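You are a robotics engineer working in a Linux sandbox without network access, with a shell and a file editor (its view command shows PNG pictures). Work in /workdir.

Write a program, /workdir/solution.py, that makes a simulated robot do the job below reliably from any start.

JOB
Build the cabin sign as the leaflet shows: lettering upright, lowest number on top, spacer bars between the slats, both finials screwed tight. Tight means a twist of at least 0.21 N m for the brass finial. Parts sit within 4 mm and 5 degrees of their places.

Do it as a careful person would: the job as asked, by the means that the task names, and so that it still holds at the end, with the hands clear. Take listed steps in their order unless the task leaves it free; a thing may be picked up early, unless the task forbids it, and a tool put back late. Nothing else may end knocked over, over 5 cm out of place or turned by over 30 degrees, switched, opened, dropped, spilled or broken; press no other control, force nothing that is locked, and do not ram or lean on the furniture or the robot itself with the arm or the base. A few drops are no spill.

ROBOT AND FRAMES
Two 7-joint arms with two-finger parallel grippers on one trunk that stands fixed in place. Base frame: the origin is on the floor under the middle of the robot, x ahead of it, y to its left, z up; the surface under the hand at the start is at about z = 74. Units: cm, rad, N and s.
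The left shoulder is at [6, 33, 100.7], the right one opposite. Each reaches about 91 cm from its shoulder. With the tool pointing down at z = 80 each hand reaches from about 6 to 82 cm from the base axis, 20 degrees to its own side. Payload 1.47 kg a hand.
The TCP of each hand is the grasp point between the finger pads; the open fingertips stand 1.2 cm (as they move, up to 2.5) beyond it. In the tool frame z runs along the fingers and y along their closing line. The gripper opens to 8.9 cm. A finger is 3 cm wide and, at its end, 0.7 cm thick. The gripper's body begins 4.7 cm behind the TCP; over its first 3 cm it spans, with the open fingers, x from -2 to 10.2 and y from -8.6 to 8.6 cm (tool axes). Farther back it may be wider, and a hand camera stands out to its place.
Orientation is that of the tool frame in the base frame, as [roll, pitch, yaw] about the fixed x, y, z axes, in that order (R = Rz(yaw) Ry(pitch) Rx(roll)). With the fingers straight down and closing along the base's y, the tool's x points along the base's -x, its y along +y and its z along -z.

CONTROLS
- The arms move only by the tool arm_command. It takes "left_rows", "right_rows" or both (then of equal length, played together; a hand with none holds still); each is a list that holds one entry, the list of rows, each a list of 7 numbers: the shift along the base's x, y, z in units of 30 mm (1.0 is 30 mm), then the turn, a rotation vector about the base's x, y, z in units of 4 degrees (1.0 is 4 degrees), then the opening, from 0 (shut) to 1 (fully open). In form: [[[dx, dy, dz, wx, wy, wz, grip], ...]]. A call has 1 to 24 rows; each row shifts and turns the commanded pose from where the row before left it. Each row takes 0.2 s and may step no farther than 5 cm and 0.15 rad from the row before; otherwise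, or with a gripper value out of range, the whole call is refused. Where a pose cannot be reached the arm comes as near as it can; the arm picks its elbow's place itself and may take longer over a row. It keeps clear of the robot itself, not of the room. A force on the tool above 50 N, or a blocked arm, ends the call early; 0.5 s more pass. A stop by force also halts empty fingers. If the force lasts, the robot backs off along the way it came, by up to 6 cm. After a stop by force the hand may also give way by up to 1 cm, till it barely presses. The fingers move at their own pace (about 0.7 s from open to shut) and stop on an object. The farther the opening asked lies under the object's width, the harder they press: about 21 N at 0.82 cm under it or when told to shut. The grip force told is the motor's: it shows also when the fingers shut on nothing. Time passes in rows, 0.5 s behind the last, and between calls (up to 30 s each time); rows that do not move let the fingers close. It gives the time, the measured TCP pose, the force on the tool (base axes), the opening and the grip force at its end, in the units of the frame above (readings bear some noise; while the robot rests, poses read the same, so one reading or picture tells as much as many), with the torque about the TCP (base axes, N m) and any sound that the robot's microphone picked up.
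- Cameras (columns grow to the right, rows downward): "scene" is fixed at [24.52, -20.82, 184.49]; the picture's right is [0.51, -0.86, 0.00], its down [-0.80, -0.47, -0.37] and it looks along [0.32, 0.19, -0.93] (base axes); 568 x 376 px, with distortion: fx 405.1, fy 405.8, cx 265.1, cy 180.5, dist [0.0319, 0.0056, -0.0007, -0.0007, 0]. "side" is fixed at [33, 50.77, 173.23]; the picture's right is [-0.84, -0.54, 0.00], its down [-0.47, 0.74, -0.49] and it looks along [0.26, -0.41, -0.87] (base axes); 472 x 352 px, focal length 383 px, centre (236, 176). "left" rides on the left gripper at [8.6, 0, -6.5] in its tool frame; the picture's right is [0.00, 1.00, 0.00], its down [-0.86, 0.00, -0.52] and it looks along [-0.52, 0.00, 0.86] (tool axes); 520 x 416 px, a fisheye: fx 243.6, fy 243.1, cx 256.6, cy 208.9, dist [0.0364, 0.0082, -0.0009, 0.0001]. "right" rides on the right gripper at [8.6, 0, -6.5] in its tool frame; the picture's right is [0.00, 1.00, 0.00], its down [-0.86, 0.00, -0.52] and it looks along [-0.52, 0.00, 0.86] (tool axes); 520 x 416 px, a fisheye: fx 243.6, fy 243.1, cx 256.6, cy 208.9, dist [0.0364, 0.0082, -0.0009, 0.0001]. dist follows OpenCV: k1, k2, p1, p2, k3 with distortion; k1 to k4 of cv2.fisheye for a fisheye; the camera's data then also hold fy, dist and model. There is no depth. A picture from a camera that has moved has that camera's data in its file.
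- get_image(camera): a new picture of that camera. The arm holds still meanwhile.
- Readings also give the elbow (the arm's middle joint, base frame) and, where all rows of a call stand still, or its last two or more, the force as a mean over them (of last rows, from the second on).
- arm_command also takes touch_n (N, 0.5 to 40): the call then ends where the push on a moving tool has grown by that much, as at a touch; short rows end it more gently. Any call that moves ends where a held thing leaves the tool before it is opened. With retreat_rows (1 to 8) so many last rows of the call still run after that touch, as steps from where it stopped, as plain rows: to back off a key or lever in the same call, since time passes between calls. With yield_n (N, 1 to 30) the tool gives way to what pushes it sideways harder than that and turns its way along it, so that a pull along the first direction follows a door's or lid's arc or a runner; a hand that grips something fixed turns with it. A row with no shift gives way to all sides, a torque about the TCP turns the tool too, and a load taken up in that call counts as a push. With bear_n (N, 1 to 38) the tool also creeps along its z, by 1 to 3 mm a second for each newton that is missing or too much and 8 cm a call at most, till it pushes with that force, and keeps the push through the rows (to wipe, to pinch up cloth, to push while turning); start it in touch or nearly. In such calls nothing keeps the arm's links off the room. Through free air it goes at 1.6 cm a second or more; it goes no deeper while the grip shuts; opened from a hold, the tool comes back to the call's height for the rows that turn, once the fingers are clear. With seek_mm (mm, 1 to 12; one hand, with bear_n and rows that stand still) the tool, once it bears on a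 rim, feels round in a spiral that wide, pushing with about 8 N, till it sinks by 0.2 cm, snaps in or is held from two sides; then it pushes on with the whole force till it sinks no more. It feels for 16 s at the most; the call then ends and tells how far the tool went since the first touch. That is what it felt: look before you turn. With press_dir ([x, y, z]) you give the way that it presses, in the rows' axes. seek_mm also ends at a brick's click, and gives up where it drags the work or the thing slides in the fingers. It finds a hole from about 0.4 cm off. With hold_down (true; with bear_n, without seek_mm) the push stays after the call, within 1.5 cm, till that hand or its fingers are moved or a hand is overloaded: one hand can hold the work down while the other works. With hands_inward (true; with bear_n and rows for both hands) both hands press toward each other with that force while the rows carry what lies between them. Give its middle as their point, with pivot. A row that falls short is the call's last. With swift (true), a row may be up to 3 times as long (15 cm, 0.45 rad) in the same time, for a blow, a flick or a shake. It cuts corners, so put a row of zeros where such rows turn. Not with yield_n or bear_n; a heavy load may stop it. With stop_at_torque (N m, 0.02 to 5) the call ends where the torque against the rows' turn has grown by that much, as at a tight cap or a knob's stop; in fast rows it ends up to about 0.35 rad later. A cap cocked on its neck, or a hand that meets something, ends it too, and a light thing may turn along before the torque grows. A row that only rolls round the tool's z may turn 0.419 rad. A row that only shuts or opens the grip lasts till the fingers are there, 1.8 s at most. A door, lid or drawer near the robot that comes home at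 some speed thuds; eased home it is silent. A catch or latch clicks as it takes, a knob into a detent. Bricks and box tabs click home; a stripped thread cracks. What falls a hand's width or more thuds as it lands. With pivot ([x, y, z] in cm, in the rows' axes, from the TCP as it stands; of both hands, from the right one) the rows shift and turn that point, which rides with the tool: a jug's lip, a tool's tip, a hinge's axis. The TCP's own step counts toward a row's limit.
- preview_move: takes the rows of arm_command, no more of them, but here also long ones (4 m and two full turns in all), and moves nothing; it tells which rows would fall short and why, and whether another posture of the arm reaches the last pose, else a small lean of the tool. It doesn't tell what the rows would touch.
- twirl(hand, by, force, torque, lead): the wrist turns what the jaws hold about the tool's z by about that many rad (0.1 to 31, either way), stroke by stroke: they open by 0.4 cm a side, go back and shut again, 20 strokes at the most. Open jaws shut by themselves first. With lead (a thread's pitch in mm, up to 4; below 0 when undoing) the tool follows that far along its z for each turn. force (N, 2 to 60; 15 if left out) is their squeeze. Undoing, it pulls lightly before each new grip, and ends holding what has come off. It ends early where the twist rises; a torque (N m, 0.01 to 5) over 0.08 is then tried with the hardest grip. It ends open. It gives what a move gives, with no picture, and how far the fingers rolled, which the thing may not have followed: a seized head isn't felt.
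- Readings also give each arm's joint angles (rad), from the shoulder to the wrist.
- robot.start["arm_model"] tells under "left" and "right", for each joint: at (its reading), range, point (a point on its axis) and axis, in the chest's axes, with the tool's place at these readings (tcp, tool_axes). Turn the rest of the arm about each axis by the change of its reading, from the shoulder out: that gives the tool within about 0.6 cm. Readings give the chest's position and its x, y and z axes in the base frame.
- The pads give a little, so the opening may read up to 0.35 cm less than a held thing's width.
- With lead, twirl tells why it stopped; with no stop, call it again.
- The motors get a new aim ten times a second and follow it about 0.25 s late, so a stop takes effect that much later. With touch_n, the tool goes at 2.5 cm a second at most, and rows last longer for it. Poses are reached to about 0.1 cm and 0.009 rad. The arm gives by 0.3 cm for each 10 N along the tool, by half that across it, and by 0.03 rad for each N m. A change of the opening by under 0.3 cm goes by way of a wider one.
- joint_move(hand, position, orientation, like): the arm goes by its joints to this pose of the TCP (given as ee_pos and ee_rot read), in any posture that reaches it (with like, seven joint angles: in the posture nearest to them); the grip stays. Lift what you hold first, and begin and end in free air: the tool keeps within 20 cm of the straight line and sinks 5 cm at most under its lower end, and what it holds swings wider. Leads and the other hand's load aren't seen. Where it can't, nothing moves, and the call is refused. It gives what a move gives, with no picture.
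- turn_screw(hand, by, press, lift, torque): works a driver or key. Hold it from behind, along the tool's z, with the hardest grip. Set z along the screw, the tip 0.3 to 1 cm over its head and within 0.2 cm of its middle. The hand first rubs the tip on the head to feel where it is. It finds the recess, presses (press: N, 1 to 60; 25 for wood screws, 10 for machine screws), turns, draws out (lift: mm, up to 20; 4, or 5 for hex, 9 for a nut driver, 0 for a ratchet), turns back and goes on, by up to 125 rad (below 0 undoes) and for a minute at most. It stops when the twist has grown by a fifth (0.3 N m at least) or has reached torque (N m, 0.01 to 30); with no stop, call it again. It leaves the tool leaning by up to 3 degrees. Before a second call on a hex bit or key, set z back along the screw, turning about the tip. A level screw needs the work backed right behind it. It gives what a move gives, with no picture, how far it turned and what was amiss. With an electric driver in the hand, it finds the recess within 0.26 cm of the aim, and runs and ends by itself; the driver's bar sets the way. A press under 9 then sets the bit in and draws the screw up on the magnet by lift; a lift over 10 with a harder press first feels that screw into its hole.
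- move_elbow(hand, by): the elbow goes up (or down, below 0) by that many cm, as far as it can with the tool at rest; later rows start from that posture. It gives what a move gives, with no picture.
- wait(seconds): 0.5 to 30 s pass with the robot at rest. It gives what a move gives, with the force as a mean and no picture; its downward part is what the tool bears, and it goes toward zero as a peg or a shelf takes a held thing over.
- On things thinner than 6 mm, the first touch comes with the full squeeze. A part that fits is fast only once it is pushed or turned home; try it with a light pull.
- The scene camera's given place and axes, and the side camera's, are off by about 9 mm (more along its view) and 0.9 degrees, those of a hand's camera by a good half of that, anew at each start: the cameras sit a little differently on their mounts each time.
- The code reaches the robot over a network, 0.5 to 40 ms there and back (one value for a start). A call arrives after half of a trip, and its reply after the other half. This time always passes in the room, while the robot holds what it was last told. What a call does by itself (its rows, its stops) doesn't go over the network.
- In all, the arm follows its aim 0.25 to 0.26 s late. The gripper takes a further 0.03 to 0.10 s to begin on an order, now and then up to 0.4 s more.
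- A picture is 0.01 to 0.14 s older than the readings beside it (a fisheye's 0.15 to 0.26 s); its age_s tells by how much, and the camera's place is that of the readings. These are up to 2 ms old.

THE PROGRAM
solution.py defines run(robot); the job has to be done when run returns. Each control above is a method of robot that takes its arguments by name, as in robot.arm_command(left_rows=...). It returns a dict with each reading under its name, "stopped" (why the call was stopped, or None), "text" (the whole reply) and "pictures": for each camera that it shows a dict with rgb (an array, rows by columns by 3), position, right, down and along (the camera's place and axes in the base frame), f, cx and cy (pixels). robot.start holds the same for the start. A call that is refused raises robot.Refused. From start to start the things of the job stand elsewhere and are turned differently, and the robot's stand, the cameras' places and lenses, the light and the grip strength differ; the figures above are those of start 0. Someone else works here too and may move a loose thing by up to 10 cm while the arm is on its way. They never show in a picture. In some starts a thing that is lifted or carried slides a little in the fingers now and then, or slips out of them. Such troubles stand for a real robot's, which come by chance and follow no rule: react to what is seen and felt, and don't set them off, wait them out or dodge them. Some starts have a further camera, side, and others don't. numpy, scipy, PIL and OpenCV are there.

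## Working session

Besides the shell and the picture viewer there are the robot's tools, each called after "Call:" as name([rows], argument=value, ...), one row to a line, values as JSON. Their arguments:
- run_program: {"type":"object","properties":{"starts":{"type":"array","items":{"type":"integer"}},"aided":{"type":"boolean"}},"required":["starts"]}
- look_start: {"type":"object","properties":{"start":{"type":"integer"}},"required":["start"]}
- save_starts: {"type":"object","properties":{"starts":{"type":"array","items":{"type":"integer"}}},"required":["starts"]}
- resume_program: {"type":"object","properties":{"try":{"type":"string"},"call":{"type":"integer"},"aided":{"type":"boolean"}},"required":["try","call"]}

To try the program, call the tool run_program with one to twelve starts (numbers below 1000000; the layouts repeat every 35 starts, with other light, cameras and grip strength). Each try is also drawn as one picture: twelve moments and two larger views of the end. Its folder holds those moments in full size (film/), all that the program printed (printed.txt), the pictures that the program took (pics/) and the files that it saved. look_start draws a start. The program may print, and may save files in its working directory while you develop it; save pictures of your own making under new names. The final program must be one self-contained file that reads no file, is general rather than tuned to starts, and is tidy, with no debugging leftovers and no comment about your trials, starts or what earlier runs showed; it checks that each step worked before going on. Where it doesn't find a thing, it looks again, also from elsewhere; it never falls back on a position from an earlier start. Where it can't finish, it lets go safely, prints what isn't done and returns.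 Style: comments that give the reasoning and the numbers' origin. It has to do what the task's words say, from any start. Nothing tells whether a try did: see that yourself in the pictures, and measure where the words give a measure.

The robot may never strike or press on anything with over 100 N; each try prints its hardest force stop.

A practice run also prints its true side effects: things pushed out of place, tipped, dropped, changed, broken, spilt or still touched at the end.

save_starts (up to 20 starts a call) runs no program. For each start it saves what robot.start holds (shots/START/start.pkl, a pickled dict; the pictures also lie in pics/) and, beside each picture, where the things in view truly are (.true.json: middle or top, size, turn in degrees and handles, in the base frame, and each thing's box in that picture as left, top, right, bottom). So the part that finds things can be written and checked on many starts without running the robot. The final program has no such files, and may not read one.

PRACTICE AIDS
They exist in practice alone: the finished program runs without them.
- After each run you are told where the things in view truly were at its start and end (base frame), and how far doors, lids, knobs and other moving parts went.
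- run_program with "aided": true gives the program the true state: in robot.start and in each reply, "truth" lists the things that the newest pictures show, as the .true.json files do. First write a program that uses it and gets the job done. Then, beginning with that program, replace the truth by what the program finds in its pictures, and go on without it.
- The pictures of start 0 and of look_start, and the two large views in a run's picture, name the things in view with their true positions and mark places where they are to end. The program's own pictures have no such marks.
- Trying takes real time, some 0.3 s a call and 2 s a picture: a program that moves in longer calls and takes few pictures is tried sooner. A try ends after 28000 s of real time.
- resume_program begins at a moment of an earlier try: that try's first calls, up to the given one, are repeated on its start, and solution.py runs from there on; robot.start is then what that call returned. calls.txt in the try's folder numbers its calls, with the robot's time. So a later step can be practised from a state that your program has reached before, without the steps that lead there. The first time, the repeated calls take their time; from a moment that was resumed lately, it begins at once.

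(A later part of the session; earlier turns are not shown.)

```bash
cd /workdir && cat src/a_geom.py src/b_kin.py src/c_shapes.py
```

```text
import collections
import contextlib
import functools
import heapq
import itertools
import operator
import re

import cv2
import numpy as np
from scipy import ndimage
from scipy.spatial.transform import Rotation

# --------------------------------------------------------------------------------------
# Poses: 4 x 4 matrices, lengths in cm, angles in rad.
# --------------------------------------------------------------------------------------
X, Y, Z = np.eye(3)
DEG = np.pi / 180


def norm(v):
    return np.sqrt(np.einsum("...k,...k->...", v, v))


def unit(v):
    v = np.asarray(v, float)
    return v / np.maximum(norm(v), 1e-12)[..., None]


def wrap(angle, period=2 * np.pi):
    return (angle + period / 2) % period - period / 2


def rot(vector):
    return Rotation.from_rotvec(vector).as_matrix()


def rotvec(matrix):
    return Rotation.from_matrix(matrix).as_rotvec()


def pose(point=(0, 0, 0), turn=np.eye(3)):
    T = np.eye(4)
    T[:3, :3], T[:3, 3] = turn, point
    return T


def small_move(step):
    """The pose for a shift and a rotation vector in one array."""
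    return pose(step[:3], rot(step[3:]))


def inv(T):
    return pose(-T[:3, :3].T @ T[:3, 3], T[:3, :3].T)


def carry(T, points):
    """Points given in the frame T, in the frame that T is given in."""
    return np.asarray(points, float) @ T[:3, :3].T + T[:3, 3]


def shifted(T, by):
    return pose(T[:3, 3] + by, T[:3, :3])


def axes(z, x):
    """The rotation with this z axis whose x axis is nearest to x."""
    z = unit(z)
    x = unit(x - z * np.dot(x, z))
    return np.column_stack([x, np.cross(z, x), z])


def heading(angle):
    return np.array([np.cos(angle), np.sin(angle), 0.0])


def yaw_of(vector):
    return np.arctan2(vector[1], vector[0])


def apart(A, B):
    """Distance and angle between two poses."""
    return norm(A[:3, 3] - B[:3, 3]), norm(rotvec(A[:3, :3] @ B[:3, :3].T))


def between(A, B, share):
    turn = rot(share * rotvec(B[:3, :3] @ A[:3, :3].T)) @ A[:3, :3]
    return pose(A[:3, 3] + share * (B[:3, 3] - A[:3, 3]), turn)


def skew(v):
    """Cross-product matrices of an array of vectors."""
    return np.cross(np.eye(3), np.asarray(v)[..., None, :])


# --------------------------------------------------------------------------------------
# Kinematics of one arm, from robot.start["arm_model"].
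# --------------------------------------------------------------------------------------
class Chain:
    def __init__(self, model, chest):
        self.at = np.array(model["at"])
        self.low, self.high = np.array(model["range"]).T
        self.points = carry(chest, model["point"])
        self.axes = unit(np.array(model["axis"]) @ chest[:3, :3].T)
        self.tool = chest @ pose(model["tcp"], rot(rotvec(np.array(model["tool_axes"]).T)))
        self.shoulder = self.points[0]
        self.cross = skew(self.axes)
        self.hand = np.sign(self.axes[6] @ self.tool[:3, 2])  # the two wrists count oppositely

    def forward(self, q):
        """For N postures: the tool poses, and a point on each joint's axis and that axis."""
        change = np.atleast_2d(q) - self.at
        n = len(change)
        R, t = np.tile(np.eye(3), (n, 1, 1)), np.zeros((n, 3))
        points, ways = np.empty((n, 7, 3)), np.empty((n, 7, 3))
        for j, K in enumerate(self.cross):
            points[:, j], ways[:, j] = R @ self.points[j] + t, R @ self.axes[j]
            a = change[:, j, None, None]
            R = R @ (np.eye(3) + np.sin(a) * K + (1 - np.cos(a)) * (K @ K))
            t = points[:, j] - R @ self.points[j]
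        T = np.tile(np.eye(4), (n, 1, 1))
        T[:, :3, :3], T[:, :3, 3] = R @ self.tool[:3, :3], R @ self.tool[:3, 3] + t
        return T, points, ways

    def solve(self, goals, seeds=None):
        """Postures for N tool poses, and which of them reach their pose.

        Joint 3 stays as in the seed (0 by default: elbow on top), which leaves six joints
        for damped Newton steps. Seeded postures are not wrapped, so that they stay on the
        seed's side of the joints' ends."""
        goals = np.reshape(goals, (-1, 4, 4))
        if seeds is None:
            q = np.tile([0.0, 0.2, 0.0, 1.6, 0.0, 1.3, 0.0], (len(goals), 1))
            wrist = goals[:, :3, 3] - 25.0 * goals[:, :3, 2] - self.shoulder
            q[:, 0] = np.arctan2(wrist[:, 1], wrist[:, 0]) * np.sign(self.axes[0, 2])
            T, _, ways = self.forward(q)
            x, wanted = T[:, :3, 0], goals[:, :3, 0]
            q[:, 6] = np.arctan2((np.cross(x, wanted) * ways[:, 6]).sum(1), (x * wanted).sum(1))
        else:
            q = np.array(np.broadcast_to(seeds, (len(goals), 7)))
        lever = 25.0  # cm that weigh as much as a radian: about the length of the hand
        miss = np.full(len(q), np.inf)
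        for _ in range(24):
            busy = miss > 0.005
            if not busy.any():
                break
            T, points, ways = self.forward(q[busy])
            turn = rotvec(goals[busy, :3, :3] @ T[:, :3, :3].transpose(0, 2, 1))
            error = np.hstack([goals[busy, :3, 3] - T[:, :3, 3], lever * turn])
            J = np.concatenate([np.cross(ways, T[:, None, :3, 3] - points), lever * ways], 2)
            J[:, 2] = 0
            miss[busy] = norm(error)
            damping = (0.05 + 0.5 * miss[busy])[:, None, None] * np.eye(7)
            step = np.linalg.solve(J @ J.transpose(0, 2, 1) + damping, J @ error[..., None])
            q[busy] += step[..., 0] / np.maximum(1, np.abs(step).max(1) / 0.6)
        if seeds is None:
            q[:, ::2] = wrap(q[:, ::2])
        return q, miss < 0.05

    def turn_ahead(self, q):
        """How far the wrist can still turn clockwise, per posture."""
        return (self.high[6] - self.low[6]) / 2 - self.hand * (q[..., 6] - (self.high[6] + self.low[6]) / 2)

    @staticmethod
    def cramped(q):
        """Which postures are so tightly folded that joint_move may choose another instead."""
        return (q[..., 1] < -1.35) | (q[..., 3] > 2.8) | (q[..., 5] < 0.1)

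    def room(self, q):
        """The least distance of any joint from its ends, per posture."""
        return np.minimum(q - self.low, self.high - q).min(-1)


# --------------------------------------------------------------------------------------
# The kit. Outer sizes are the kit's; joints and fittings were measured in close pictures.
# --------------------------------------------------------------------------------------
TABLE_Z = 74.0
PLINTH = np.array([34.0, 11.0, 3.6])
SPAN = 13.0  # from the plinth's middle to each mortise, and so to each of the rail's holes
MORTISE = 2.3
POST_WIDTH, POST_HEIGHT = 3.4, 18.2
TENON_WIDTH, TENON_LENGTH = 2.0, 2.2
STUD_RADIUS, STUD_LENGTH = 0.3, 2.2
GROOVE_WIDTH, GROOVE_DEPTH = 1.4, 1.0
SLAT = np.array([24.3, 1.2, 3.6])
SPACER = np.array([24.3, 1.2, 1.2])
RAIL = np.array([31.0, 4.2, 1.2])
RAIL_HOLE_RADIUS = 0.4
BALL_RADIUS, BALL_HEIGHT, FOOT_RADIUS = 1.45, 2.75, 1.27  # of the finial
FINIAL_MIDDLE = (BALL_RADIUS - BALL_HEIGHT) / 2 * Z  # from the middle of its ball
BOARD = np.array([33.0, 19.0, 0.8])
# Each slat's number and name, and where the name ends. Read from the slat's middle, the number
# runs from -9.3 to -6.25 cm on all of them, and the name begins at -5.4 cm.
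SLATS = {"blue": ("18", "WILLOW", 9.1), "red": ("16", "ROWAN", 6.9),
         "black": ("14", "BIRCH", 5.1), "green": ("12", "ALDER", 5.9)}
NUMBER_FROM, NUMBER_TO, NAME_FROM = -9.3, -6.25, -5.4
CORNERS = np.array(list(itertools.product((-1, 1), repeat=3)), float)


class Shape:
    """Boxes (for hiding and colliding) and edges (for fitting to pictures) of one thing."""

    def __init__(self, colour):
        self.colour = colour
        self.boxes, self.samples, self.rods, self.balls = [], [], [], []

    @property
    def half(self):
        return self.boxes[0][1]

    @property
    def long_axis(self):
        return X if self.half[0] > self.half[2] else Z

    def edge(self, a, b, one, other):
        """A straight edge between the faces with these two outward normals."""
        a, b = np.array(a, float), np.array(b, float)
        count = max(3, int(norm(b - a) / (0.8 if norm(b - a) > 6 else 0.25)))
        for share in np.linspace(0, 1, count + 2)[1:-1]:
            self.samples.append((a + share * (b - a), unit(b - a), one, other))

    def prism(self, outline, bottom, top):
        """The edges of a prism along z. Its outline runs anticlockwise, a hole's clockwise."""
        points = np.array([[x, y, 0.0] for x, y in outline])
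        sides = unit(np.cross(np.roll(points, -1, 0) - points, Z))
        for k, (a, b) in enumerate(zip(points, np.roll(points, -1, 0))):
            self.edge(a + top * Z, b + top * Z, sides[k], Z)
            self.edge(a + bottom * Z, b + bottom * Z, sides[k], -Z)
            if np.cross(sides[k - 1], sides[k])[2] > 0.5:
                self.edge(a + bottom * Z, a + top * Z, sides[k - 1], sides[k])

    def block(self, middle, size, colour=None, edges=True):
        middle, half = np.array(middle, float), np.array(size, float) / 2
        self.boxes.append((middle, half, colour or self.colour))
        if edges:
            self.prism(rectangle(middle, half), middle[2] - half[2], middle[2] + half[2])
        return self

    def ring(self, middle, radius, face, hole):
        for angle in np.arange(16) * np.pi / 8:
            out = heading(angle)
            self.samples.append((middle + radius * out, np.cross(Z, out), face,
                                 -out if hole else out))

    def outline(self, eye):
        """The edge points that face an eye at this place in the shape's frame: their
        places, their edges' directions, and the ways out of the solid."""
        self.samples = np.reshape(self.samples, (-1, 4, 3))
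        point, along, one, other = self.samples.transpose(1, 0, 2)
        sight = unit(eye - point)
        a, b = (one * sight).sum(1), (other * sight).sum(1)
        keep = np.maximum(a, b) > 0.02
        groups = [(point[keep], along[keep], unit(one + other)[keep])]
        for middle, radius in self.rods:
            out = unit(np.cross(Z, eye - middle)) * [[1], [-1]]
            groups.append((middle + radius * out, np.array([Z, Z]), out))
        for middle, radius in self.balls:
            frame = axes(eye - middle, np.array([0.3, 0.5, 0.1]))
            out = np.array([heading(a) for a in np.arange(32) * np.pi / 16]) @ frame.T
            sine = min(radius / norm(eye - middle), 0.9)
            rim = middle + radius * (np.sqrt(1 - sine ** 2) * out + sine * frame[:, 2])
            groups.append((rim, np.cross(frame[:, 2], out), out))
        return [np.concatenate(column) for column in zip(*groups)]


def rectangle(middle, half):
    return [(middle[0] + i * half[0], middle[1] + j * half[1])
            for i, j in ((1, 1), (-1, 1), (-1, -1), (1, -1))]


def plinth_shape():
    shape = Shape("wood").block((0, 0, 0), PLINTH)
    for end in (-SPAN, SPAN):
        hole = rectangle((end, 0), (MORTISE / 2, MORTISE / 2))
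        shape.prism(hole[::-1], -PLINTH[2] / 2, PLINTH[2] / 2)
    return shape


def post_shape():
    """Origin in the middle of the body, z towards the stud, x out of the groove."""
    w, h, g = POST_WIDTH / 2, POST_HEIGHT / 2, GROOVE_WIDTH / 2
    shape = Shape("wood").block((0, 0, 0), (2 * w, 2 * w, 2 * h), edges=False)
    floor = w - GROOVE_DEPTH
    shape.prism(rectangle((0, 0), (w, w)) + [(w, -g), (floor, -g), (floor, g), (w, g)], -h, h)
    shape.block((0, 0, -h - TENON_LENGTH / 2), (TENON_WIDTH, TENON_WIDTH, TENON_LENGTH))
    shape.block((0, 0, h + STUD_LENGTH / 2), (0.42, 0.42, STUD_LENGTH), "steel", edges=False)
    shape.rods = [((h + z) * Z, STUD_RADIUS) for z in np.linspace(0.3, STUD_LENGTH - 0.3, 6)]
    return shape


def rail_shape():
    shape = Shape("wood").block((0, 0, 0), RAIL)
    for end, side in itertools.product((-SPAN, SPAN), (-1, 1)):
        shape.ring(end * X + side * RAIL[2] / 2 * Z, RAIL_HOLE_RADIUS, side * Z, hole=True)
    return shape


def finial_shape():
    """Origin in the middle of the ball, the threaded foot, 1 cm high, towards -z."""
    shape = Shape("brass").block((0, 0, 0), (1.65, 1.65, 1.65), edges=False)
    shape.block((0, 0, 0.5 - BALL_HEIGHT), (1.7, 1.7, 1.0), edges=False)
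    shape.balls = [(np.zeros(3), BALL_RADIUS)]
    shape.rods = [((z - BALL_HEIGHT) * Z, FOOT_RADIUS) for z in (0.2, 0.5, 0.8)]
    shape.ring(-BALL_HEIGHT * Z, FOOT_RADIUS, -Z, hole=False)
    return shape


def stud_shape():
    """The end of a post's stud that stands out of the rail, origin at its tip."""
    shape = Shape("steel").block((0, 0, -0.5), (0.4, 0.4, 0.9), edges=False)
    shape.rods = [(-z * Z, STUD_RADIUS) for z in np.linspace(0.1, 0.65, 8)]
    return shape


def slat_board_shape():
    """x towards the block with the two sockets, which is the end far from the robot."""
    shape = Shape("board").block((0, 0, 0), BOARD)
    shape.block((13.2, 0, 1.5), (4.6, 17.0, 2.2), "pine")
    return shape


def spacer_board_shape():
    shape = Shape("board").block((0, 0, 0), BOARD)
    for x in (-11.0, 4.2):
        shape.block((x, 0.5, 0.8), (0.9, 17.0, 0.8), "pine")
    return shape


SHAPES = {"plinth": plinth_shape(), "post": post_shape(), "rail": rail_shape(),
          "finial": finial_shape(), "stud": stud_shape(),
          "spacer": Shape("cream").block((0, 0, 0), SPACER),
          "slat board": slat_board_shape(), "spacer board": spacer_board_shape(),
          **{colour: Shape(colour).block((0, 0, 0), SLAT)
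             for colour in SLATS}}


class Boxes:
    """Boxes in the base frame, each a pose and its half sizes."""

    def __init__(self, boxes):
        poses = np.reshape([T for T, _ in boxes], (-1, 4, 4))
        self.half = np.reshape([half for _, half in boxes], (-1, 1, 3))
        self.turn = poses[:, :3, :3]
        self.middle = poses[:, None, :3, 3]

    def distance(self, points):
        """Signed distance from each point to the nearest box."""
        beyond = np.abs((points - self.middle) @ self.turn) - self.half
        outside = np.maximum(beyond, 0)
        distance = np.sqrt(np.einsum("bpk,bpk->bp", outside, outside))
        inside = np.maximum(np.maximum(beyond[..., 0], beyond[..., 1]), beyond[..., 2])
        return (distance + np.minimum(inside, 0)).min(0, initial=99.0)

    def meet(self, eye, ways):
        """How many times its way each ray from the eye goes before it meets a box (slab test)."""
        nearest = np.full(len(ways), 1e3)
        for turn, middle, half in zip(self.turn, self.middle, self.half):
            slowness = 1 / (turn.T @ ways.T + 1e-12)
            mid, spread = ((middle - eye) @ turn).T * slowness, half.T * np.abs(slowness)
            enter, leave = (mid - spread).max(0), (mid + spread).min(0)
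            np.minimum(nearest, enter, out=nearest, where=(enter < leave) & (leave > 0))
        return nearest


def box_between(low, high):
    low, high = np.array(low, float), np.array(high, float)
    return pose((low + high) / 2), np.abs(high - low) / 2


def skin(box, step):
    """Points all over a box's surface, at most this far apart."""
    T, half = box
    ticks = [np.linspace(-1, 1, int(np.ceil(2 * h / step)) + 1) for h in half]
    grid = np.array(list(itertools.product(*ticks)))
    return carry(T, grid[np.abs(grid).max(1) == 1] * half)


@functools.lru_cache(None)
def skin_of(kind, step):
    shape, sphere = SHAPES[kind], unit(skin((np.eye(4), np.ones(3)), 1.0))
    return np.vstack([skin((pose(middle), half), step) for middle, half, _ in shape.boxes]
                     + [middle + radius * sphere for middle, radius in shape.balls])


class Thing:
    """A part or a board, and where it is believed to be: in the base frame, or in the tool
    frame of the arm that holds it."""

    def __init__(self, kind, T, level=False):
        self.kind, self.shape = kind, SHAPES[kind]
        self.local, self.holder = T, None
        self.level = level  # it rests level on the table or on another level thing
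        self.sure = False  # it has been seen well enough to plan a hold on it
        self.built = False  # it sits in its place in the sign
        self.missed = 0  # how often a hand has failed to get hold of it
        self.laid_at = []  # where it has been set down on the table
        self.watched_from = []  # the directions from which it was seen on its way into a joint
        self.grooves = np.zeros(4)  # what earlier pictures said for each face of a post
        self.tenon_seen = False  # they showed which end of it is which

    def __str__(self):
        return f"slat {SLATS[self.kind][0]}" if self.kind in SLATS else self.kind

    @property
    def T(self):
        return self.holder.tool @ self.local if self.holder else self.local

    def move(self, step):
        self.local = self.local @ small_move(step)

    def pass_to(self, holder):
        self.local = inv(holder.tool) @ self.T if holder else self.T
        if self.holder:
            self.holder.held = None
        if holder:
            holder.held = self
        self.holder, self.level = holder, False

    def boxes(self, T=None):
        T = self.T if T is None else T
        return [(T @ pose(middle), half) for middle, half, _ in self.shape.boxes]

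    def skin(self, T=None, step=1.3):
        return carry(self.T if T is None else T, skin_of(self.kind, step))
```

```bash
cd /workdir && cat src/d_arm.py src/e_cell.py
```

```text
# --------------------------------------------------------------------------------------
# The hand's bulk, and one arm's plain moves.
# --------------------------------------------------------------------------------------
FULL_GAP = 8.9
FINGER_HALF_WIDTH = 1.5
TIP = 2.45  # fingertips beyond the TCP at openings up to 4 cm
TOUCH = 3.5  # N; six times the noise of the force reading
SNAG = 12.0  # N; far more than any part weighs


class Trouble(Exception):
    """A step did not go as planned. Whoever catches this looks again and tries anew."""


class NoWay(Trouble):
    """No way to do a step was found. Nothing has been disturbed."""


class Lost(Trouble):
    """A thing was not found anywhere on the bench."""


@functools.lru_cache(None)
def hand_boxes(gap):
    """The hand as boxes in the tool frame, the six boxes of the fingers first."""
    # The fingers ride on 5.5 cm links: tips 1.2 cm beyond the TCP when open, 2.5 at most.
    tip = np.sqrt(5.5 ** 2 - (3.55 - (FULL_GAP - gap) / 2) ** 2) - 3.0
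    g, w = gap / 2, FINGER_HALF_WIDTH
    pieces = [((-w, g, tip - 1.8), (w, g + 0.75, tip)),
              ((-w, g, tip - 4.2), (w, g + 1.35, tip - 1.8)),
              ((-w, g, tip - 5.8), (w, g + 2.1, tip - 4.2)),
              ((-1.3, g + 0.5, tip - 9.8), (1.3, g + 4.3, tip - 5.8))]
    boxes = [box_between(np.multiply(a, (1, side, 1)), np.multiply(b, (1, side, 1)))
             for a, b in pieces for side in (1, -1)]
    camera = rot(-31 * DEG * Y)
    return boxes + [box_between((-2.4, -5.2, -7.0), (2.4, 5.2, -4.7)),
                    box_between((-3.2, -5.2, -10.0), (3.2, 5.2, -7.0)),
                    box_between((-3.8, -5.6, -19.0), (3.8, 5.6, -10.0)),
                    box_between((-6.1, -1.7, -11.9), (-3.9, 1.7, -8.1)),
                    (pose((9.4, 0, -7.9), camera), np.array([1.6, 1.8, 1.5])),
                    (pose((5.8, 0, -10.6), camera), np.array([2.8, 0.7, 0.6]))]


@functools.lru_cache(None)
def hand_skin(gap):
    """Points on the hand, and the room that each needs: little for fingers, which work
    close to things, more for the body, whose points lie farther apart."""
    groups = [skin(box, 1.0 if k < 6 else 2.2) for k, box in enumerate(hand_boxes(gap))]
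    needs = [np.full(len(group), 0.0 if k < 6 else 0.5) for k, group in enumerate(groups)]
    return np.vstack(groups), np.concatenate(needs)


def tenth(value):
    return round(float(value), 1)


class Arm:
    # Radii that hold the upper arm, the forearm's two stretches, wrist and flange, and the
    # elbow's housing and the forearm's strut, which stand out sideways.
    LINK_RADII = np.array([8.5, 8.0, 7.0, 6.5, 5.0, 5.5, 4.5])

    def __init__(self, robot, side):
        self.robot, self.side = robot, side
        start = robot.start
        chest = pose(start["chest position"], rot(rotvec(np.array(start["chest axes"]).T)))
        self.chain = Chain(start["arm_model"][side], chest)
        self.bias = np.zeros(3)  # from the pose readings to where the hand camera puts the tool
        self.sightings = []
        self.read(start)
        self.aim = self.tool.copy()  # the commanded pose, from which rows count
        self.grip = 1.0
        self.held = None
        self.camera = Camera(start["pictures"][side])
        self.settled = True
        self.other = None

    def read(self, reply):
        def value(name):
            return np.array(reply[f"{self.side}_{name}"], float)

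        turn = Rotation.from_euler("xyz", value("ee_rot")).as_matrix()
        self.tool = pose(value("ee_pos") + self.bias, turn)
        self.q, self.gap = value("joint angles"), float(value("finger_gap"))
        self.force = value("mean force" if f"{self.side}_mean force" in reply else "contact_force")
        self.moment = value("moment")

    def locate(self, given):
        """Takes the tool's pose from the camera's, since things are measured against that.
        It differs from the plain reading by a constant in the tool's axes, where the mount is
        not as documented, and by one in the base's. Least squares tells the two apart."""
        tool, R = given @ inv(MOUNT), self.tool[:3, :3]
        self.sightings.append(np.c_[R, np.eye(3), tool[:3, 3] - self.tool[:3, 3] + self.bias,
                                    rotvec(tool[:3, :3] @ R.T)])
        rows = np.vstack([*self.sightings, 0.2 * np.eye(3, 8, 3)])
        mount = small_move(np.linalg.lstsq(rows[:, :6], rows[:, 6:], rcond=None)[0][:3].T.ravel())
        tool = self.camera.placed(given) @ inv(mount @ MOUNT)
        change = tool[:3, 3] - self.tool[:3, 3]
        self.bias, self.aim, self.tool = self.bias + change, shifted(self.aim, change), tool

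    def call(self, control, **arguments):
        try:
            reply = getattr(self.robot, control)(**arguments)
        except self.robot.Refused as refusal:
            raise NoWay(f"{control} was refused: {refusal}") from refusal
        self.read(reply)
        self.settled = control == "wait"
        return reply

    def skeleton(self, q):
        """For N postures: the tool poses, and both ends of each of the seven links."""
        T, points, ways = self.chain.forward(q)
        elbow, wrist = points[:, 3], points[:, 4]
        bend = wrist + ways[:, 4] * ((elbow - wrist) * ways[:, 4]).sum(1)[:, None] * 0.7
        top, flange = (T[:, :3, 3] - back * T[:, :3, 2] for back in (25.0, 20.0))
        outward = ways * np.sign(self.chain.shoulder[1])  # the arms are mirror images
        housing, strut = 7.5 * outward[:, 3], 5.5 * outward[:, 5]
        return (T, np.stack([points[:, 0], elbow, bend, wrist, top, elbow, bend + strut], 1),
                np.stack([elbow, bend, wrist, top, flange, elbow + housing, wrist + strut], 1))

    def boxes(self, q=None, gap=None):
        """Hand and links as boxes in the base frame, now or in another posture."""
        T, starts, ends = self.skeleton(self.q if q is None else q)
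        tool = self.tool if q is None else T[0]
        hand = hand_boxes(tenth(self.gap if gap is None else gap))
        boxes = [(tool @ B, half) for B, half in hand]
        for a, b, r in zip(starts[0], ends[0], 0.9 * self.LINK_RADII):
            frame = axes(b - a, np.cross(b - a, Z) + 0.01 * tool[:3, 0])
            boxes.append((pose((a + b) / 2, frame), np.array([r, r, norm(b - a) / 2 + 0.7 * r])))
        return boxes

    def clearance(self, postures, obstacles, gap, load=None):
        """The least room around hand, load (points in the tool frame) and links, per posture."""
        points, needs = hand_skin(tenth(gap))
        if load is not None:
            points, needs = np.vstack([points, load]), np.r_[needs, np.zeros(len(load))]
        share = np.linspace(0.2, 1, 5)[:, None, None]
        needs = np.r_[needs, np.tile(self.LINK_RADII, 5)]
        room = []
        for T, starts, ends in zip(*self.skeleton(postures)):
            links = (starts + share * (ends - starts)).reshape(-1, 3)
            room.append((obstacles.distance(np.vstack([carry(T, points), links])) - needs).min())
        return np.array(room)

    def rows(self, steps, **options):
        """Plays steps of (shift, rotation vector), 24 to a call. Returns why it stopped."""
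        rows = [[*map(float, shift / 3), *map(float, turn / (4 * DEG)), float(self.grip)]
                for shift, turn in steps]
        for first in range(0, len(rows), 24):
            reply = self.call("arm_command", **{f"{self.side}_rows": [rows[first:first + 24]]},
                              **options)
            if reply["stopped"]:
                self.aim = self.tool.copy()
                self.feel_hold()
                return reply["stopped"]
        return None

    def line(self, goal, pace=3.0, rest=0, **options):
        """A straight move, pace cm to a row, then so many rows at rest. Returns why it
        stopped early, if it did."""
        shift, turn = goal[:3, 3] - self.aim[:3, 3], rotvec(goal[:3, :3] @ self.aim[:3, :3].T)
        count = int(np.ceil(max(norm(shift) / pace, norm(turn) / 0.13, 0.1)))
        still = (np.zeros(3), np.zeros(3))
        stopped = self.rows([(shift / count, turn / count)] * count + [still] * rest, **options)
        if not stopped:
            self.aim, self.settled = goal.copy(), rest >= 2
        elif "touch_n" in options:
            # After a touch the commanded pose stays on the line, level with the tool.
            way = unit(shift)
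            self.aim = shifted(goal, way * np.dot(self.tool[:3, 3] - goal[:3, 3], way))
        return stopped

    def glide(self, goal, pace=3.0, rest=0):
        """A straight move through free air, which has to arrive."""
        stopped = self.line(goal, pace, rest)
        distance, angle = apart(self.tool, goal)
        if stopped or distance > 0.8 or angle > 0.05:
            self.aim = self.tool.copy()
            raise Trouble(stopped or f"the {self.side} hand fell short of a pose")

    def correct(self, goal):
        """A small move in free air that counts from the measured pose, which takes out the
        millimetre or so by which the arm misses its aim."""
        self.aim = self.tool.copy()
        self.glide(goal, pace=1.0, rest=2)

    def roll(self, angle, step, **options):
        """Turns about the tool's z, clockwise as seen from the wrist. Returns why it stopped."""
        count = int(abs(angle) / step + 0.999) or 1
        stopped = self.rows([(np.zeros(3), self.aim[:3, 2] * angle / count)] * count, **options)
        self.aim = self.tool.copy()
        return stopped

    def weigh(self):
        """The downward force on the tool, to about 0.2 N."""
        self.call("wait", seconds=1.0)
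        return -self.force[2]

    def feel_hold(self):
        if self.held and self.gap < 0.5:  # the thinnest part keeps the fingers 0.85 cm apart
            raise Trouble(f"the {self.held} has slipped out of the fingers")

    def swing(self, q, goal):
        """Goes by the joints to the posture q, in which the tool has the pose goal. Returns
        whether the robot accepted that."""
        angles = Rotation.from_matrix(goal[:3, :3]).as_euler("xyz")
        try:
            reply = self.call("joint_move", hand=self.side, like=q.tolist(),
                              position=(goal[:3, 3] - self.bias).tolist(), orientation=angles.tolist())
        except NoWay:
            return False
        self.aim = self.tool.copy() if reply["stopped"] else goal.copy()
        self.feel_hold()
        if reply["stopped"]:
            raise Trouble(reply["stopped"])
        return True

    def fingers(self, gap):
        """Opens to this gap, or grips with full force at 0."""
        if abs(gap / FULL_GAP - self.grip) > 0.005:
            self.grip = float(np.clip(gap / FULL_GAP, 0, 1))
            self.line(self.aim)

    def settle(self):
        """Pictures are up to 0.26 s old, and the arm creeps on that long after a move."""
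        if not self.settled:
            self.call("wait", seconds=0.5)

    def load(self):
        return self.held.skin(self.held.local) if self.held else None


# --------------------------------------------------------------------------------------
# The work cell: what stands where, and how an arm gets about without touching it.
# --------------------------------------------------------------------------------------
# The bench's furniture in cm from the point midway between the two boards, a few cm larger
# than it measures, since the boards lie up to 2 cm off their usual spots.
TABLE_FRONT, TABLE_BACK, TABLE_HALF_WIDTH = -20.0, 58.0, 59.0
FURNITURE = [((TABLE_FRONT - 4, -63, TABLE_Z - 6), (62, 63, TABLE_Z)),  # table top
             ((31, -46, 104), (62, 14, 140)),  # wall shelf with its brackets and basket
             ((27, -75, 148), (62, 45, 190)),  # upper shelf
             ((57, -90, 60), (70, 90, 190)),  # wall
             ((-90, -100, 40), (12, -61.5, 190))]  # rack; the elbow needs all the room here
# The plate that both arms stand on, and the pole between them, in the base frame.
ROBOT_BODY = [((-20, -48, 60), (15, 48, 76)), ((-12, -5, 74), (2, 5, 190))]


def pointing_down(point, yaw=0.0):
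    return pose(point, axes(-Z, heading(yaw)))


class Cell:
    def __init__(self, robot):
        self.robot = robot
        self.left, self.right = self.arms = [Arm(robot, "left"), Arm(robot, "right")]
        self.left.other, self.right.other = self.right, self.left
        self.things = []
        self.middle = None
        # Until the bench has been seen, keep above anything on it, and go no farther towards the
        # rack than the elbow's housing is already, or is with the elbow straight up.
        rack = (-40, -90, 40), (75, min(robot.start["right_elbow"][1] - 14, -51), 190)
        self.room = [box_between(*ends) for ends in (*ROBOT_BODY, rack)]
        self.unseen = [box_between((18, -70, 60), (110, 75, TABLE_Z + 22.6))]

    def furnish(self, slat_board, spacer_board):
        """Places the furniture and the leaflet, once the boards' poses are known."""
        self.middle = (slat_board[:3, 3] + spacer_board[:3, 3]) / 2 * [1, 1, 0]
        del self.room[len(ROBOT_BODY):]
        self.room += [box_between(self.middle + low, self.middle + high) for low, high in FURNITURE]
        # The leaflet, 42 cm wide and 30 cm long, leans back by 29 degrees from a line 19 to
        # 22 cm behind the spacer board's middle.
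        foot = pose(spacer_board[:3, 3] * [1, 1, 0] + [18.0, 0, TABLE_Z], rot(29 * DEG * Y))
        self.room.append((foot @ pose((4, 0, 14)), np.array([4, 24.5, 17.5])))

    def trim_leaflet(self, thing):
        """The leaflet's box is up to 5 cm larger than the leaflet. A part that has rolled into
        that margin shows where the leaflet is not."""
        T, half = self.room[-1]
        points, ways = carry(inv(T), thing.skin()), np.array([X, Y, -Y])
        cuts = (points @ ways.T).max(0) + np.abs(ways) @ half
        if (np.abs(points) < half).all(1).any() and cuts.min() < 5:
            move = cuts.min() / 2 * ways[cuts.argmin()]
            self.room[-1] = T @ pose(move), half - np.abs(move)

    def named(self, kind, built=None):
        return [thing for thing in self.things if thing.kind == kind and built in (None, thing.built)]

    @property
    def plinth(self):
        return self.named("plinth")[0]

    @property
    def front(self):
        return self.middle[0] + TABLE_FRONT

    @property
    def loose(self):
        """The parts that lie about."""
        return [thing for thing in self.things
                if thing.kind not in HEAVY and not thing.built and not thing.holder]

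    def sign_box(self, half_width):
        """The room above the plinth that the sign takes."""
        half = np.array([SPAN + POST_WIDTH / 2, half_width, (POST_HEIGHT + STUD_LENGTH) / 2])
        return self.plinth.T @ pose((PLINTH[2] / 2 + half[2]) * Z), half

    def besides(self, thing):
        return [other for other in self.things if other is not thing]

    def obstacles(self, without=(), extra=()):
        """Everything but the arms, the things in the hands and those named. A post's stud is
        thickened, or it would slip between the points that stand for the hand."""
        skip = [*without, self.left.held, self.right.held]
        boxes = [(T, np.maximum(half, 0.8 * (thing.kind == "post")))
                 for thing in self.things if thing not in skip for T, half in thing.boxes()]
        return Boxes(self.room + self.unseen + boxes + list(extra))

    @staticmethod
    def bulk(arm):
        return arm.boxes() + (arm.held.boxes() if arm.held else [])

    @staticmethod
    def way_is_free(arm, a, b, obstacles):
        """Checks the straight way in joint space. It has to keep 2 cm off things, less only
        near an end that is closer than that itself."""
        # No joint moves any point of hand or load faster than these radii.
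        travel = np.abs(b - a) @ [70, 70, 35, 55, 35, 40, 17]
        postures = np.linspace(a, b, int(travel / 4) + 3)
        load = arm.load()
        first, last = arm.clearance(postures[[0, -1]], obstacles, arm.gap, load)
        gone = np.linspace(0, travel, len(postures))
        needed = np.minimum(2.0, np.minimum(first + 0.04 * gone, last + 0.04 * gone[::-1]) - 0.3)
        order = sorted(range(1, len(postures) - 1), key=lambda k: (k % 8 != 4, k % 2))
        return all(arm.clearance(postures[k], obstacles, arm.gap, load)[0] >= needed[k]
                   for k in order)

    def route(self, arm, goal, obstacles):
        """Postures that lead to the posture goal: the shortest free path over a few raised
        and drawn-in versions of its ends (Dijkstra, checking edges only when they are due)."""
        nodes = [arm.q, goal]
        for q in (arm.q, goal, (arm.q + goal) / 2):
            T = arm.chain.forward(q)[0][0]
            inward = unit((arm.chain.shoulder + 30 * X - T[:3, 3]) * [1, 1, 0])
            moves = [up * Z + back * inward
                     for up, back in ((7, 0), (15, 0), (26, 0), (8, 8), (18, 10), (28, 16), (5, 20))]
            moves += [-10 * T[:3, 2], 12 * inward - 10 * T[:3, 2], 4 * Z - 14 * X]
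            raised, good = arm.chain.solve([shifted(T, move) for move in moves], q)
            nodes += list(raised[good & (arm.chain.room(raised) > 0.03)])
            nodes.append(np.array([wrap(q[0] + q[2]) / 2, -0.5, 0, 1.9, 0, 1.7, q[6]]))
        roomy = arm.clearance(np.array(nodes), obstacles, arm.gap, arm.load()) > 2.0
        roomy[:2] = True
        # A load is kept over the table if that can be done.
        overboard = arm.chain.forward(nodes)[0][:, 0, 3] < (self.front + 8 if arm.held else -99)
        shunned = overboard | arm.chain.cramped(np.array(nodes))
        queue, done = [(0.0, [0])], set()
        while queue:
            cost, path = heapq.heappop(queue)
            here = path[-1]
            if here in done or (here and not self.way_is_free(arm, nodes[path[-2]], nodes[here],
                                                               obstacles)):
                continue
            if here == 1:
                return [nodes[k] for k in path[1:]]
            done.add(here)
            for k in np.flatnonzero(roomy):
                step = 1 + norm(nodes[k] - nodes[here]) + 5 * shunned[k]
                heapq.heappush(queue, (cost + step, path + [k]))
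        return None

    def travel(self, arm, goal, q, sweep=()):
        """Takes the tool to the pose goal in the posture q. If the other arm is in the way of
        that, or of the postures in sweep that are to follow, it is parked first, and if the two
        are entangled, both are."""
        for yielding in (None, arm.other, arm, arm.other):
            if yielding is arm or (yielding and not yielding.held):
                with contextlib.suppress(NoWay):
                    self.park(yielding)
            other = self.bulk(arm.other)
            room = arm.clearance(np.array([q, *sweep]), Boxes(other), arm.gap, arm.load()).min()
            path = room > (0.5 if yielding else 1.5) and self.route(arm, q, self.obstacles(extra=other))
            if path:
                return self.follow(arm, path, goal)
        raise NoWay(f"no free way for the {arm.side} arm")

    @staticmethod
    def follow(arm, path, goal):
        """joint_move refuses ways that stray 20 cm from the straight line or sag 5 cm, so
        legs that come near that are halved, and so are long legs that it refuses anyway. Short
        ones that it refuses are played as rows."""
        path = list(path)
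        while path:
            tools = arm.chain.forward(np.linspace(arm.q, path[0], 9))[0]
            points = tools[:, :3, 3]
            strays = norm(points - np.linspace(points[0], points[-1], 9)).max()
            sags = min(points[0, 2], points[-1, 2]) - points[:, 2].min()
            if strays < 14 and sags < 3 and arm.swing(path[0], tools[-1] if path[1:] else goal):
                path.pop(0)
            elif norm(path[0] - arm.q) > 0.3:
                path.insert(0, (arm.q + path[0]) / 2)
            else:
                print("   by rows", arm.q, path[0])
                arm.correct(tools[-1] if path[1:] else goal)
                if norm(path.pop(0) - arm.q) > 0.6:
                    raise NoWay(f"the {arm.side} arm cannot go the way that was planned")

    def park(self, arm):
        """Draws a hand back to its own side, high above the table."""
        obstacles = self.obstacles(extra=self.bulk(arm.other))
        side = np.sign(arm.chain.shoulder[1])
        for x, y in ((30, 48), (30, 42), (28, 36), (27, 34), (26, 31)):
            goal = pointing_down((x, side * y, 114))
            q = arm.chain.solve(goal)[0][0]
            if arm.clearance(q, obstacles, FULL_GAP, arm.load())[0] > 2.5:
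                if apart(arm.tool, goal)[0] < 1:
                    return
                path = self.route(arm, q, obstacles)
                if path:
                    return self.follow(arm, path, goal)
        raise NoWay(f"the {arm.side} arm cannot draw back")
```

```bash
cd /workdir && cat src/f_view.py src/g_fit.py
```

```text
# --------------------------------------------------------------------------------------
# The hand cameras and their pictures.
# --------------------------------------------------------------------------------------
MOUNT = pose((8.6, 0, -6.5), rot(-31.15 * DEG * Y) @ rot(90 * DEG * Z))  # as documented
# A pixel's warmth (R - B), hue (R - 2G + B) and brightness, on a logarithmic scale and less
# those of the grey table, hardly depend on the light or the camera. Each material is a mixture
# of normal distributions fitted to its pixels: share, means, deviations, correlations.
TONES = np.array([[1, 0, -1], [1, -2, 1], [1 / 3, 1 / 3, 1 / 3]], np.float32)
MATERIALS = [
    ("table", 0.03, (-0.038, -0.007, -0.192), (0.082, 0.016, 0.279), (0.56, -0.89, -0.51)),
    ("table", 0.05, (0.034, 0.003, -0.492), (0.032, 0.016, 0.212), (0.11, -0.54, 0.01)),
    ("table", 0.93, (-0.004, -0.001, -0.005), (0.018, 0.011, 0.089), (0.07, -0.11, -0.04)),
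    ("wood", 0.15, (0.465, 0.027, -0.788), (0.194, 0.034, 0.341), (-0.33, -0.62, -0.06)),
    ("wood", 0.64, (0.660, -0.011, -0.399), (0.098, 0.038, 0.133), (-0.88, -0.56, 0.46)),
    ("wood", 0.22, (0.371, 0.057, -0.155), (0.121, 0.019, 0.193), (-0.42, -0.78, 0.28)),
    ("board", 0.23, (0.273, 0.010, -0.999), (0.146, 0.036, 0.513), (-0.01, -0.82, -0.12)),
    ("board", 0.77, (0.349, 0.005, -0.694), (0.055, 0.023, 0.209), (-0.40, 0.06, -0.11)),
    ("pine", 1.00, (0.511, -0.093, -0.274), (0.090, 0.037, 0.300), (-0.75, -0.23, -0.12)),
    ("cream", 0.15, (0.204, -0.064, -0.304), (0.066, 0.034, 0.187), (-0.60, -0.58, 0.55)),
    ("cream", 0.85, (0.109, -0.036, 0.199), (0.060, 0.029, 0.110), (-0.71, 0.02, -0.15)),
    ("brass", 1.00, (1.142, -0.608, -0.798), (0.230, 0.132, 0.386), (-0.90, -0.82, 0.57)),
    ("red", 0.10, (0.896, 0.527, -1.599), (0.190, 0.192, 0.354), (0.77, 0.21, -0.10)),
    ("red", 0.90, (0.997, 0.759, -0.737), (0.257, 0.235, 0.216), (0.92, -0.82, -0.69)),
    ("green", 0.57, (0.054, -0.500, -0.973), (0.148, 0.212, 0.319), (0.63, -0.19, 0.51)),
    ("green", 0.43, (-0.218, -0.793, -0.792), (0.063, 0.114, 0.105), (0.86, 0.23, 0.44)),
    ("blue", 0.34, (-0.370, 0.112, -0.756), (0.166, 0.057, 0.430), (-0.42, 0.20, -0.32)),
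    ("blue", 0.66, (-0.830, 0.065, -0.706), (0.145, 0.057, 0.236), (0.83, 0.32, 0.56)),
    ("black", 0.32, (0.052, 0.016, -1.463), (0.109, 0.056, 0.217), (-0.51, 0.53, -0.52)),
    ("black", 0.68, (0.035, -0.013, -1.151), (0.043, 0.029, 0.216), (-0.12, -0.06, 0.38)),
]


def blur(image, pixels):
    return cv2.GaussianBlur(image, (0, 0), pixels)


def sample(image, uv):
    """The image's values at an array of pixel positions, 0 outside it."""
    flat = np.asarray(uv, np.float32).reshape(-1, 2)
    rows = np.resize(flat, (len(flat) // 512 + 1, 512, 2))  # remap takes no very long rows
    values = cv2.remap(image, rows, None, cv2.INTER_LINEAR)
    return values.reshape(-1, *image.shape[2:])[:len(flat)].reshape(uv.shape[:-1] + image.shape[2:])


class Camera:
    """A fisheye lens, and how far the camera really sits from its given place."""
    COARSE = 2  # pixels from one ray to the next, for maps that need no detail

    def __init__(self, picture):
        self.size = picture["rgb"].shape[1::-1]
        self.focal = np.array([picture["f"], picture["fy"]])
        self.centre = np.array([picture["cx"], picture["cy"]]) - 0.5  # pixel centres are whole
        self.dist = picture["dist"]
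        self.fix = np.eye(4)  # the error of its mount, in its own frame
        self.offset = np.eye(4)  # the error of its arm's footing, along and about the base's axes
        grid = np.dstack(np.meshgrid(*(np.arange(0.5, n, self.COARSE) for n in self.size)))
        plane, angles = (grid - self.centre) / self.focal, np.linspace(0, 1.5, 300)
        angle = np.interp(norm(plane), self.bent(angles), angles)
        self.rays = np.dstack([unit(plane) * np.sin(angle)[..., None], np.cos(angle)])
        # Beyond 60 degrees from its axis the lens shows black.
        self.lit = (angle < 1.04) & (grid > 2).all(2) & (grid < np.subtract(self.size, 3)).all(2)

    def move(self, step):
        self.fix, self.offset = self.fix @ small_move(step[:6]), self.offset @ small_move(step[6:])

    def placed(self, given):
        return pose(given[:3, 3] + self.offset[:3, 3], self.offset[:3, :3] @ given[:3, :3])

    def bent(self, angle):
        k, square = self.dist, angle * angle
        return angle * (1 + square * (k[0] + square * (k[1] + square * (k[2] + square * k[3]))))

    def pixels(self, points):
        radius = np.sqrt(points[..., 0] ** 2 + points[..., 1] ** 2) + 1e-9
        scale = self.bent(np.minimum(np.arctan2(radius, points[..., 2]), 1.5)) / radius
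        return points[..., :2] * scale[..., None] * self.focal + self.centre


class View:
    """A picture from one arm's camera, with where both hands were at that moment."""

    def __init__(self, arm, picture):
        self.camera = arm.camera
        turn = np.column_stack([picture["right"], picture["down"], picture["along"]])
        self.given = pose(picture["position"], rot(rotvec(turn)))
        self.nudge = np.eye(4)  # what is left of the camera's errors at this place
        arm.locate(self.given)
        self.tools = {hand: hand.tool for hand in (arm, arm.other)}
        self.image = blur(picture["rgb"].astype(np.float32), 0.6)
        # How far each ray gets before it meets the robot. The first nine boxes of a hand are
        # all that its own camera sees of it.
        parts = [(T, half + 0.25) for T, half in arm.boxes()[:9] + arm.other.boxes()]
        depth = np.where(self.camera.lit, self.depth(Boxes(parts)), 0)
        self.free = ndimage.minimum_filter(depth, 3).astype(np.float32)
        self.brightness = np.log(self.image.mean(2) + 12)
        self.chance = self.materials()

    @property
    def T(self):
        return self.camera.placed(self.given) @ self.camera.fix @ self.nudge

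    def move(self, step):
        self.nudge = self.nudge @ small_move(step)

    @property
    def eye(self):
        return self.T[:3, 3]

    def depth(self, boxes):
        rays = self.camera.rays
        return boxes.meet(self.eye, rays.reshape(-1, 3) @ self.T[:3, :3].T).reshape(rays.shape[:2])

    def tones(self):
        """Warmth, hue and brightness of each pixel against those of the table near it."""
        tones = np.log(self.image + 12) @ TONES.T  # 12 grey levels drown the grain in the dark
        rays = self.camera.rays @ self.T[:3, :3].T
        spot = self.eye + rays * (TABLE_Z - self.eye[2]) / np.minimum(rays[..., 2:], -0.01)
        few = cv2.resize(tones, self.free.shape[::-1])
        grey = (norm(few[..., :2]) < 0.24) & (few[..., 2] > np.log(50)) & (self.free > 200)
        table = grey & (np.abs(spot[..., 0] - 62) < 30) & (np.abs(spot[..., 1]) < 56)
        chosen = next(mask for mask in (table, grey, self.camera.lit) if mask.sum() > 500)
        usual = np.median(few[chosen], 0)
        off = few - usual
        # Paper, floor and deep shadows would mislead; daylight shifts the warmth, not the hue.
        plain = table & (np.abs(off) < [0.13, 0.03, 0.7]).all(2)
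        sums = cv2.resize(np.dstack([off * plain[..., None], plain]), None, fx=1 / 4, fy=1 / 4,
                          interpolation=cv2.INTER_AREA)
        sums = blur(sums, 4)
        return tones - usual - cv2.resize(sums[..., :3] / (sums[..., 3:] + 0.01), self.camera.size)

    def materials(self):
        """For each material, a map of the chance that a pixel shows it."""
        tones = self.tones()
        density = collections.defaultdict(float)
        for name, share, mean, deviation, (a, b, c) in MATERIALS:
            root = np.diag(deviation) @ np.linalg.cholesky([[1, a, b], [a, 1, c], [b, c, 1]])
            off = cv2.transform(tones, np.linalg.solve(root, np.c_[np.eye(3), np.negative(mean)]))
            square = np.minimum(np.einsum("ijk,ijk->ij", off, off), 60)
            density[name] += np.float32(share / np.linalg.det(root)) * np.exp(-square / 2)
        total = sum(density.values()) + 0.5  # the remainder: none of these
        steel = np.clip((0.55 - tones[..., 0]) / 0.45, 0, 1)  # it only has to be told from wood
        return {"steel": steel, **{name: value / total for name, value in density.items()}}

    def project(self, points):
        return self.camera.pixels(carry(inv(self.T), points))

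    def sees(self, points):
        """Where points are in the picture, and which are in it and not behind the robot."""
        uv = self.project(points)
        return uv, sample(self.free, uv / Camera.COARSE) > norm(points - self.eye)

    def place_of(self, thing):
        return self.tools[thing.holder] @ thing.local if thing.holder else thing.local

    def boxes(self, things, grown=0.0):
        return Boxes([(T, half + grown) for thing in things
                      for T, half in thing.boxes(self.place_of(thing))])


# --------------------------------------------------------------------------------------
# Fitting known shapes to the edges in several pictures at once.
# --------------------------------------------------------------------------------------
class Trace:
    """The edges that one thing should show in one picture."""

    def __init__(self, view, thing, known):
        self.view, self.thing = view, thing
        if thing.kind == "stud":  # it is part of a post, which must not seem to hide it
            known = [other for other in known if other.kind != "post"]
        T, known = view.place_of(thing), dict.fromkeys([thing, *known])
        points, along, out = thing.shape.outline(carry(inv(T), view.eye))
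        uv, shown = view.sees(carry(T, points))
        run = (view.project(carry(T, points + 0.01 * along)) - uv) / 0.01
        shown &= norm(run) > 2  # pixels to the cm; less means that the edge is seen end on
        sights = carry(T, points + 0.05 * out) - view.eye
        shown[shown] = view.boxes(known).meet(view.eye, sights[shown]) > 1
        self.points, out, self.uv, self.run = points[shown], out[shown], uv[shown], unit(run[shown])
        across = self.run[:, ::-1] * [1, -1]
        beside = carry(T, self.points + 0.3 * out)
        self.across = across * np.sign(((view.project(beside) - self.uv) * across).sum(1))[:, None]
        # From close by, edges are blurred and every error looms larger, so all lengths in the
        # picture count in units of this many pixels.
        self.zoom = np.hypot(1, 16 / norm(sights[shown]))[:, None]
        self.under = (out @ T[2, :3] < -0.4) & (thing.holder is None)
        self.at_end = np.abs(out @ thing.shape.long_axis) > 0.5
        # The rim: where the thing's own colour should end.
        colour = thing.shape.colour
        alike = [other for other in known if other.shape.colour == colour]
        own = Boxes([(pose(middle), half) for middle, half, c in thing.shape.boxes if c == colour])
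        self.rim = view.boxes(alike).meet(view.eye, beside - view.eye) > 9
        self.rim &= (own.distance(self.points) < 0.01) | (thing.kind in ("finial", "stud"))

    def profile(self, image, steps):
        lines = self.uv[:, None] + np.asarray(steps)[:, None] * (self.zoom * self.across)[:, None]
        return sum(sample(image, lines + k * self.run[:, None]) for k in (-1, 0, 1)) / 3

    def agreement(self):
        """Per point, half for the thing's colour ending there and half for a crisp edge.
        Edges inside the rim have only their crispness to show."""
        chance = self.profile(self.view.chance[self.thing.shape.colour], (-3, -1.8, 2, 3.5))
        self.match(2)
        crisp = self.weight * np.exp(-norm((self.found - self.uv) / self.zoom) ** 2)
        ends = chance @ [0.5, 0.5, -0.5, -0.5]
        return np.where(self.rim, np.where(self.under, ends, (ends + crisp) / 2), 1.5 * np.minimum(crisp, 0.5))

    def match(self, reach):
        """Finds each point's edge within so many pixels across it: the steepest change of
        colour, preferably near, and on the rim preferably where the thing's colour ends."""
        steps = np.arange(-reach - 1, reach + 1.1, 0.5)
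        colours = self.profile(self.view.image, steps)
        slope = ndimage.gaussian_filter1d(norm(colours[:, 2:] - colours[:, :-2]), 0.8, axis=1)
        before, here, after, steps = slope[:, :-2], slope[:, 1:-1], slope[:, 2:], steps[2:-2]
        chance = self.view.chance[self.thing.shape.colour]
        ends = np.clip(self.profile(chance, steps - 2) - self.profile(chance, steps + 2), 0, 1)
        # Inner edges are too easily taken for wood grain until the pose is nearly right.
        trust = np.minimum(np.where(self.rim, 0.2, 0.5 if reach < 4 else 0.1)[:, None] + 1.2 * ends, 1)
        merit = (here > after) * (here >= before) * here * trust * np.exp(-(steps / reach) ** 2)
        best = np.arange(len(merit)), merit.argmax(1)
        a, b, c = before[best], here[best], after[best]
        offset = steps[best[1]] + np.clip((a - c) / np.minimum(a - 2 * b + c, -1e-6), -1, 1) / 4
        self.found = self.uv + offset[:, None] * self.zoom * self.across
        # Slopes under 2 grey levels a pixel are grain.
        self.weight = (merit[best] > 0) * np.clip((b - 2) / 10, 0, 1) * trust[best]
        # A lower edge is often lost in shade, and must not take the upper one's place then.
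        off = (self.found[:, None] - self.uv) / self.zoom
        taken = ((np.abs((off * self.run).sum(2)) < 8) & (np.abs(self.run @ self.run.T) > 0.95)
                 & (np.abs((off * self.across).sum(2)) < np.abs(offset)[:, None] + 0.7) & ~self.under)
        self.weight *= np.where(self.under, 0.5 * ~taken.any(1), 1)

    def equations(self):
        """The misses, and their slopes for small moves of the thing, the view and the camera."""
        view, across = self.view, self.across / self.zoom
        T = view.T
        M = inv(T) @ view.place_of(self.thing)
        seen = carry(M, self.points)
        uv = view.camera.pixels(seen + 1e-3 * np.eye(4, 3)[:, None])
        slope = ((uv[:3] - uv[3]) * across).sum(2).T / 1e-3
        own, shift, turn = slope @ M[:3, :3], -slope, -np.cross(seen, slope)
        return ((self.found - uv[3]) * across).sum(1), {
            self.thing: np.hstack([own, np.cross(self.points, own)]), view: np.hstack([shift, turn]),
            view.camera: np.hstack([shift, turn, shift @ T[:3, :3].T, turn @ T[:3, :3].T])}


def stiffness(thing):
    """How firmly a fit holds each of a thing's six freedoms at its value, in square pixels
    per square cm or rad. What rests level can only slide and turn on its support, and what is
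    held between the pads (to 0.03 cm and 0.005 rad). A round thing's turn doesn't show."""
    if thing.holder:
        pinched = np.abs(thing.local[1, :3]) > 0.7
        firm = np.r_[1 + 1e3 * pinched, 30 + 4e4 * ~pinched]
    else:
        upright = np.abs(thing.T[2, :3]) > 0.7
        firm = np.r_[1 + 1e5 * upright * thing.level, 30 + 1e7 * ~upright * thing.level]
    if thing.kind == "post" and thing.built:
        firm = np.array([200, 200, 1e5, 5e4, 5e4, 1e4])  # its mortise allows 0.1 cm and 3 degrees
    elif thing.built:
        firm[3] = 1e7  # grooves and studs leave a bar no room to roll
    if thing.kind in ("finial", "stud"):
        firm = np.r_[(10, 10, 40, 1e3, 1e3) if thing.holder else np.maximum(firm[:5], 10), 1e7]
    return firm


def fit(things, views, known, reaches, calibrate=False, nudge=False):
    """Moves the things until their edges lie on those in the pictures (Gauss-Newton with
    Cauchy weights, matching anew for each reach). If asked, the cameras' errors are found
    too, or each view may give a little, so that things are measured against each other."""
    firmness = {thing: stiffness(thing) for thing in things}
    for view in views:
        if calibrate:  # mounts are off by about 0.5 cm and 0.01 rad, footings by a fifth of it
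            firmness[view.camera] = np.repeat([3, 1e4, 75, 2e5], 3)
        if nudge:  # 0.06 cm and 0.001 rad remain after that
            firmness[view] = np.repeat([300, 1e6], 3)
    ends = np.cumsum([len(values) for values in firmness.values()])
    slots = dict(zip(firmness, np.split(np.arange(ends[-1]), ends)))
    firm, moved = np.concatenate(list(firmness.values())), np.zeros(ends[-1])
    for reach in reaches:
        traces = [Trace(view, thing, known) for view in views for thing in things]
        traces = [trace for trace in traces if len(trace.uv)]
        for trace in traces:
            trace.match(reach)
        for tolerance in (reach / 2, reach / 3, reach / 4):
            H, b = np.diag(firm), -firm * moved
            for trace in traces:
                miss, slopes = trace.equations()
                weight = trace.weight / (1 + (miss / tolerance) ** 2)
                own = np.concatenate([slots[key] for key in slopes if key in slots])
                J = np.hstack([slopes[key] for key in slopes if key in slots])
                H[np.ix_(own, own)] += J.T @ (J * weight[:, None])
                b[own] += J.T @ (weight * miss)
            step = np.linalg.solve(H, b)
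            moved += step
            for key, own in slots.items():
                key.move(step[own])


def edge_marks(thing, views, known):
    """For a thing's edge points in view: their agreement, which of them are on its rim, and
    which at its ends."""
    traces = [Trace(view, thing, known) for view in views]
    return [np.concatenate(column)
            for column in zip(*((trace.agreement(), trace.rim, trace.at_end) for trace in traces))]


def support(thing, views, known):
    """From 0 to 1: how much of a thing's rim the pictures show where it is believed to be."""
    marks, rim, _ = edge_marks(thing, views, known)
    return marks[rim].sum() / (rim.sum() + 8)  # a handful of points prove nothing
```

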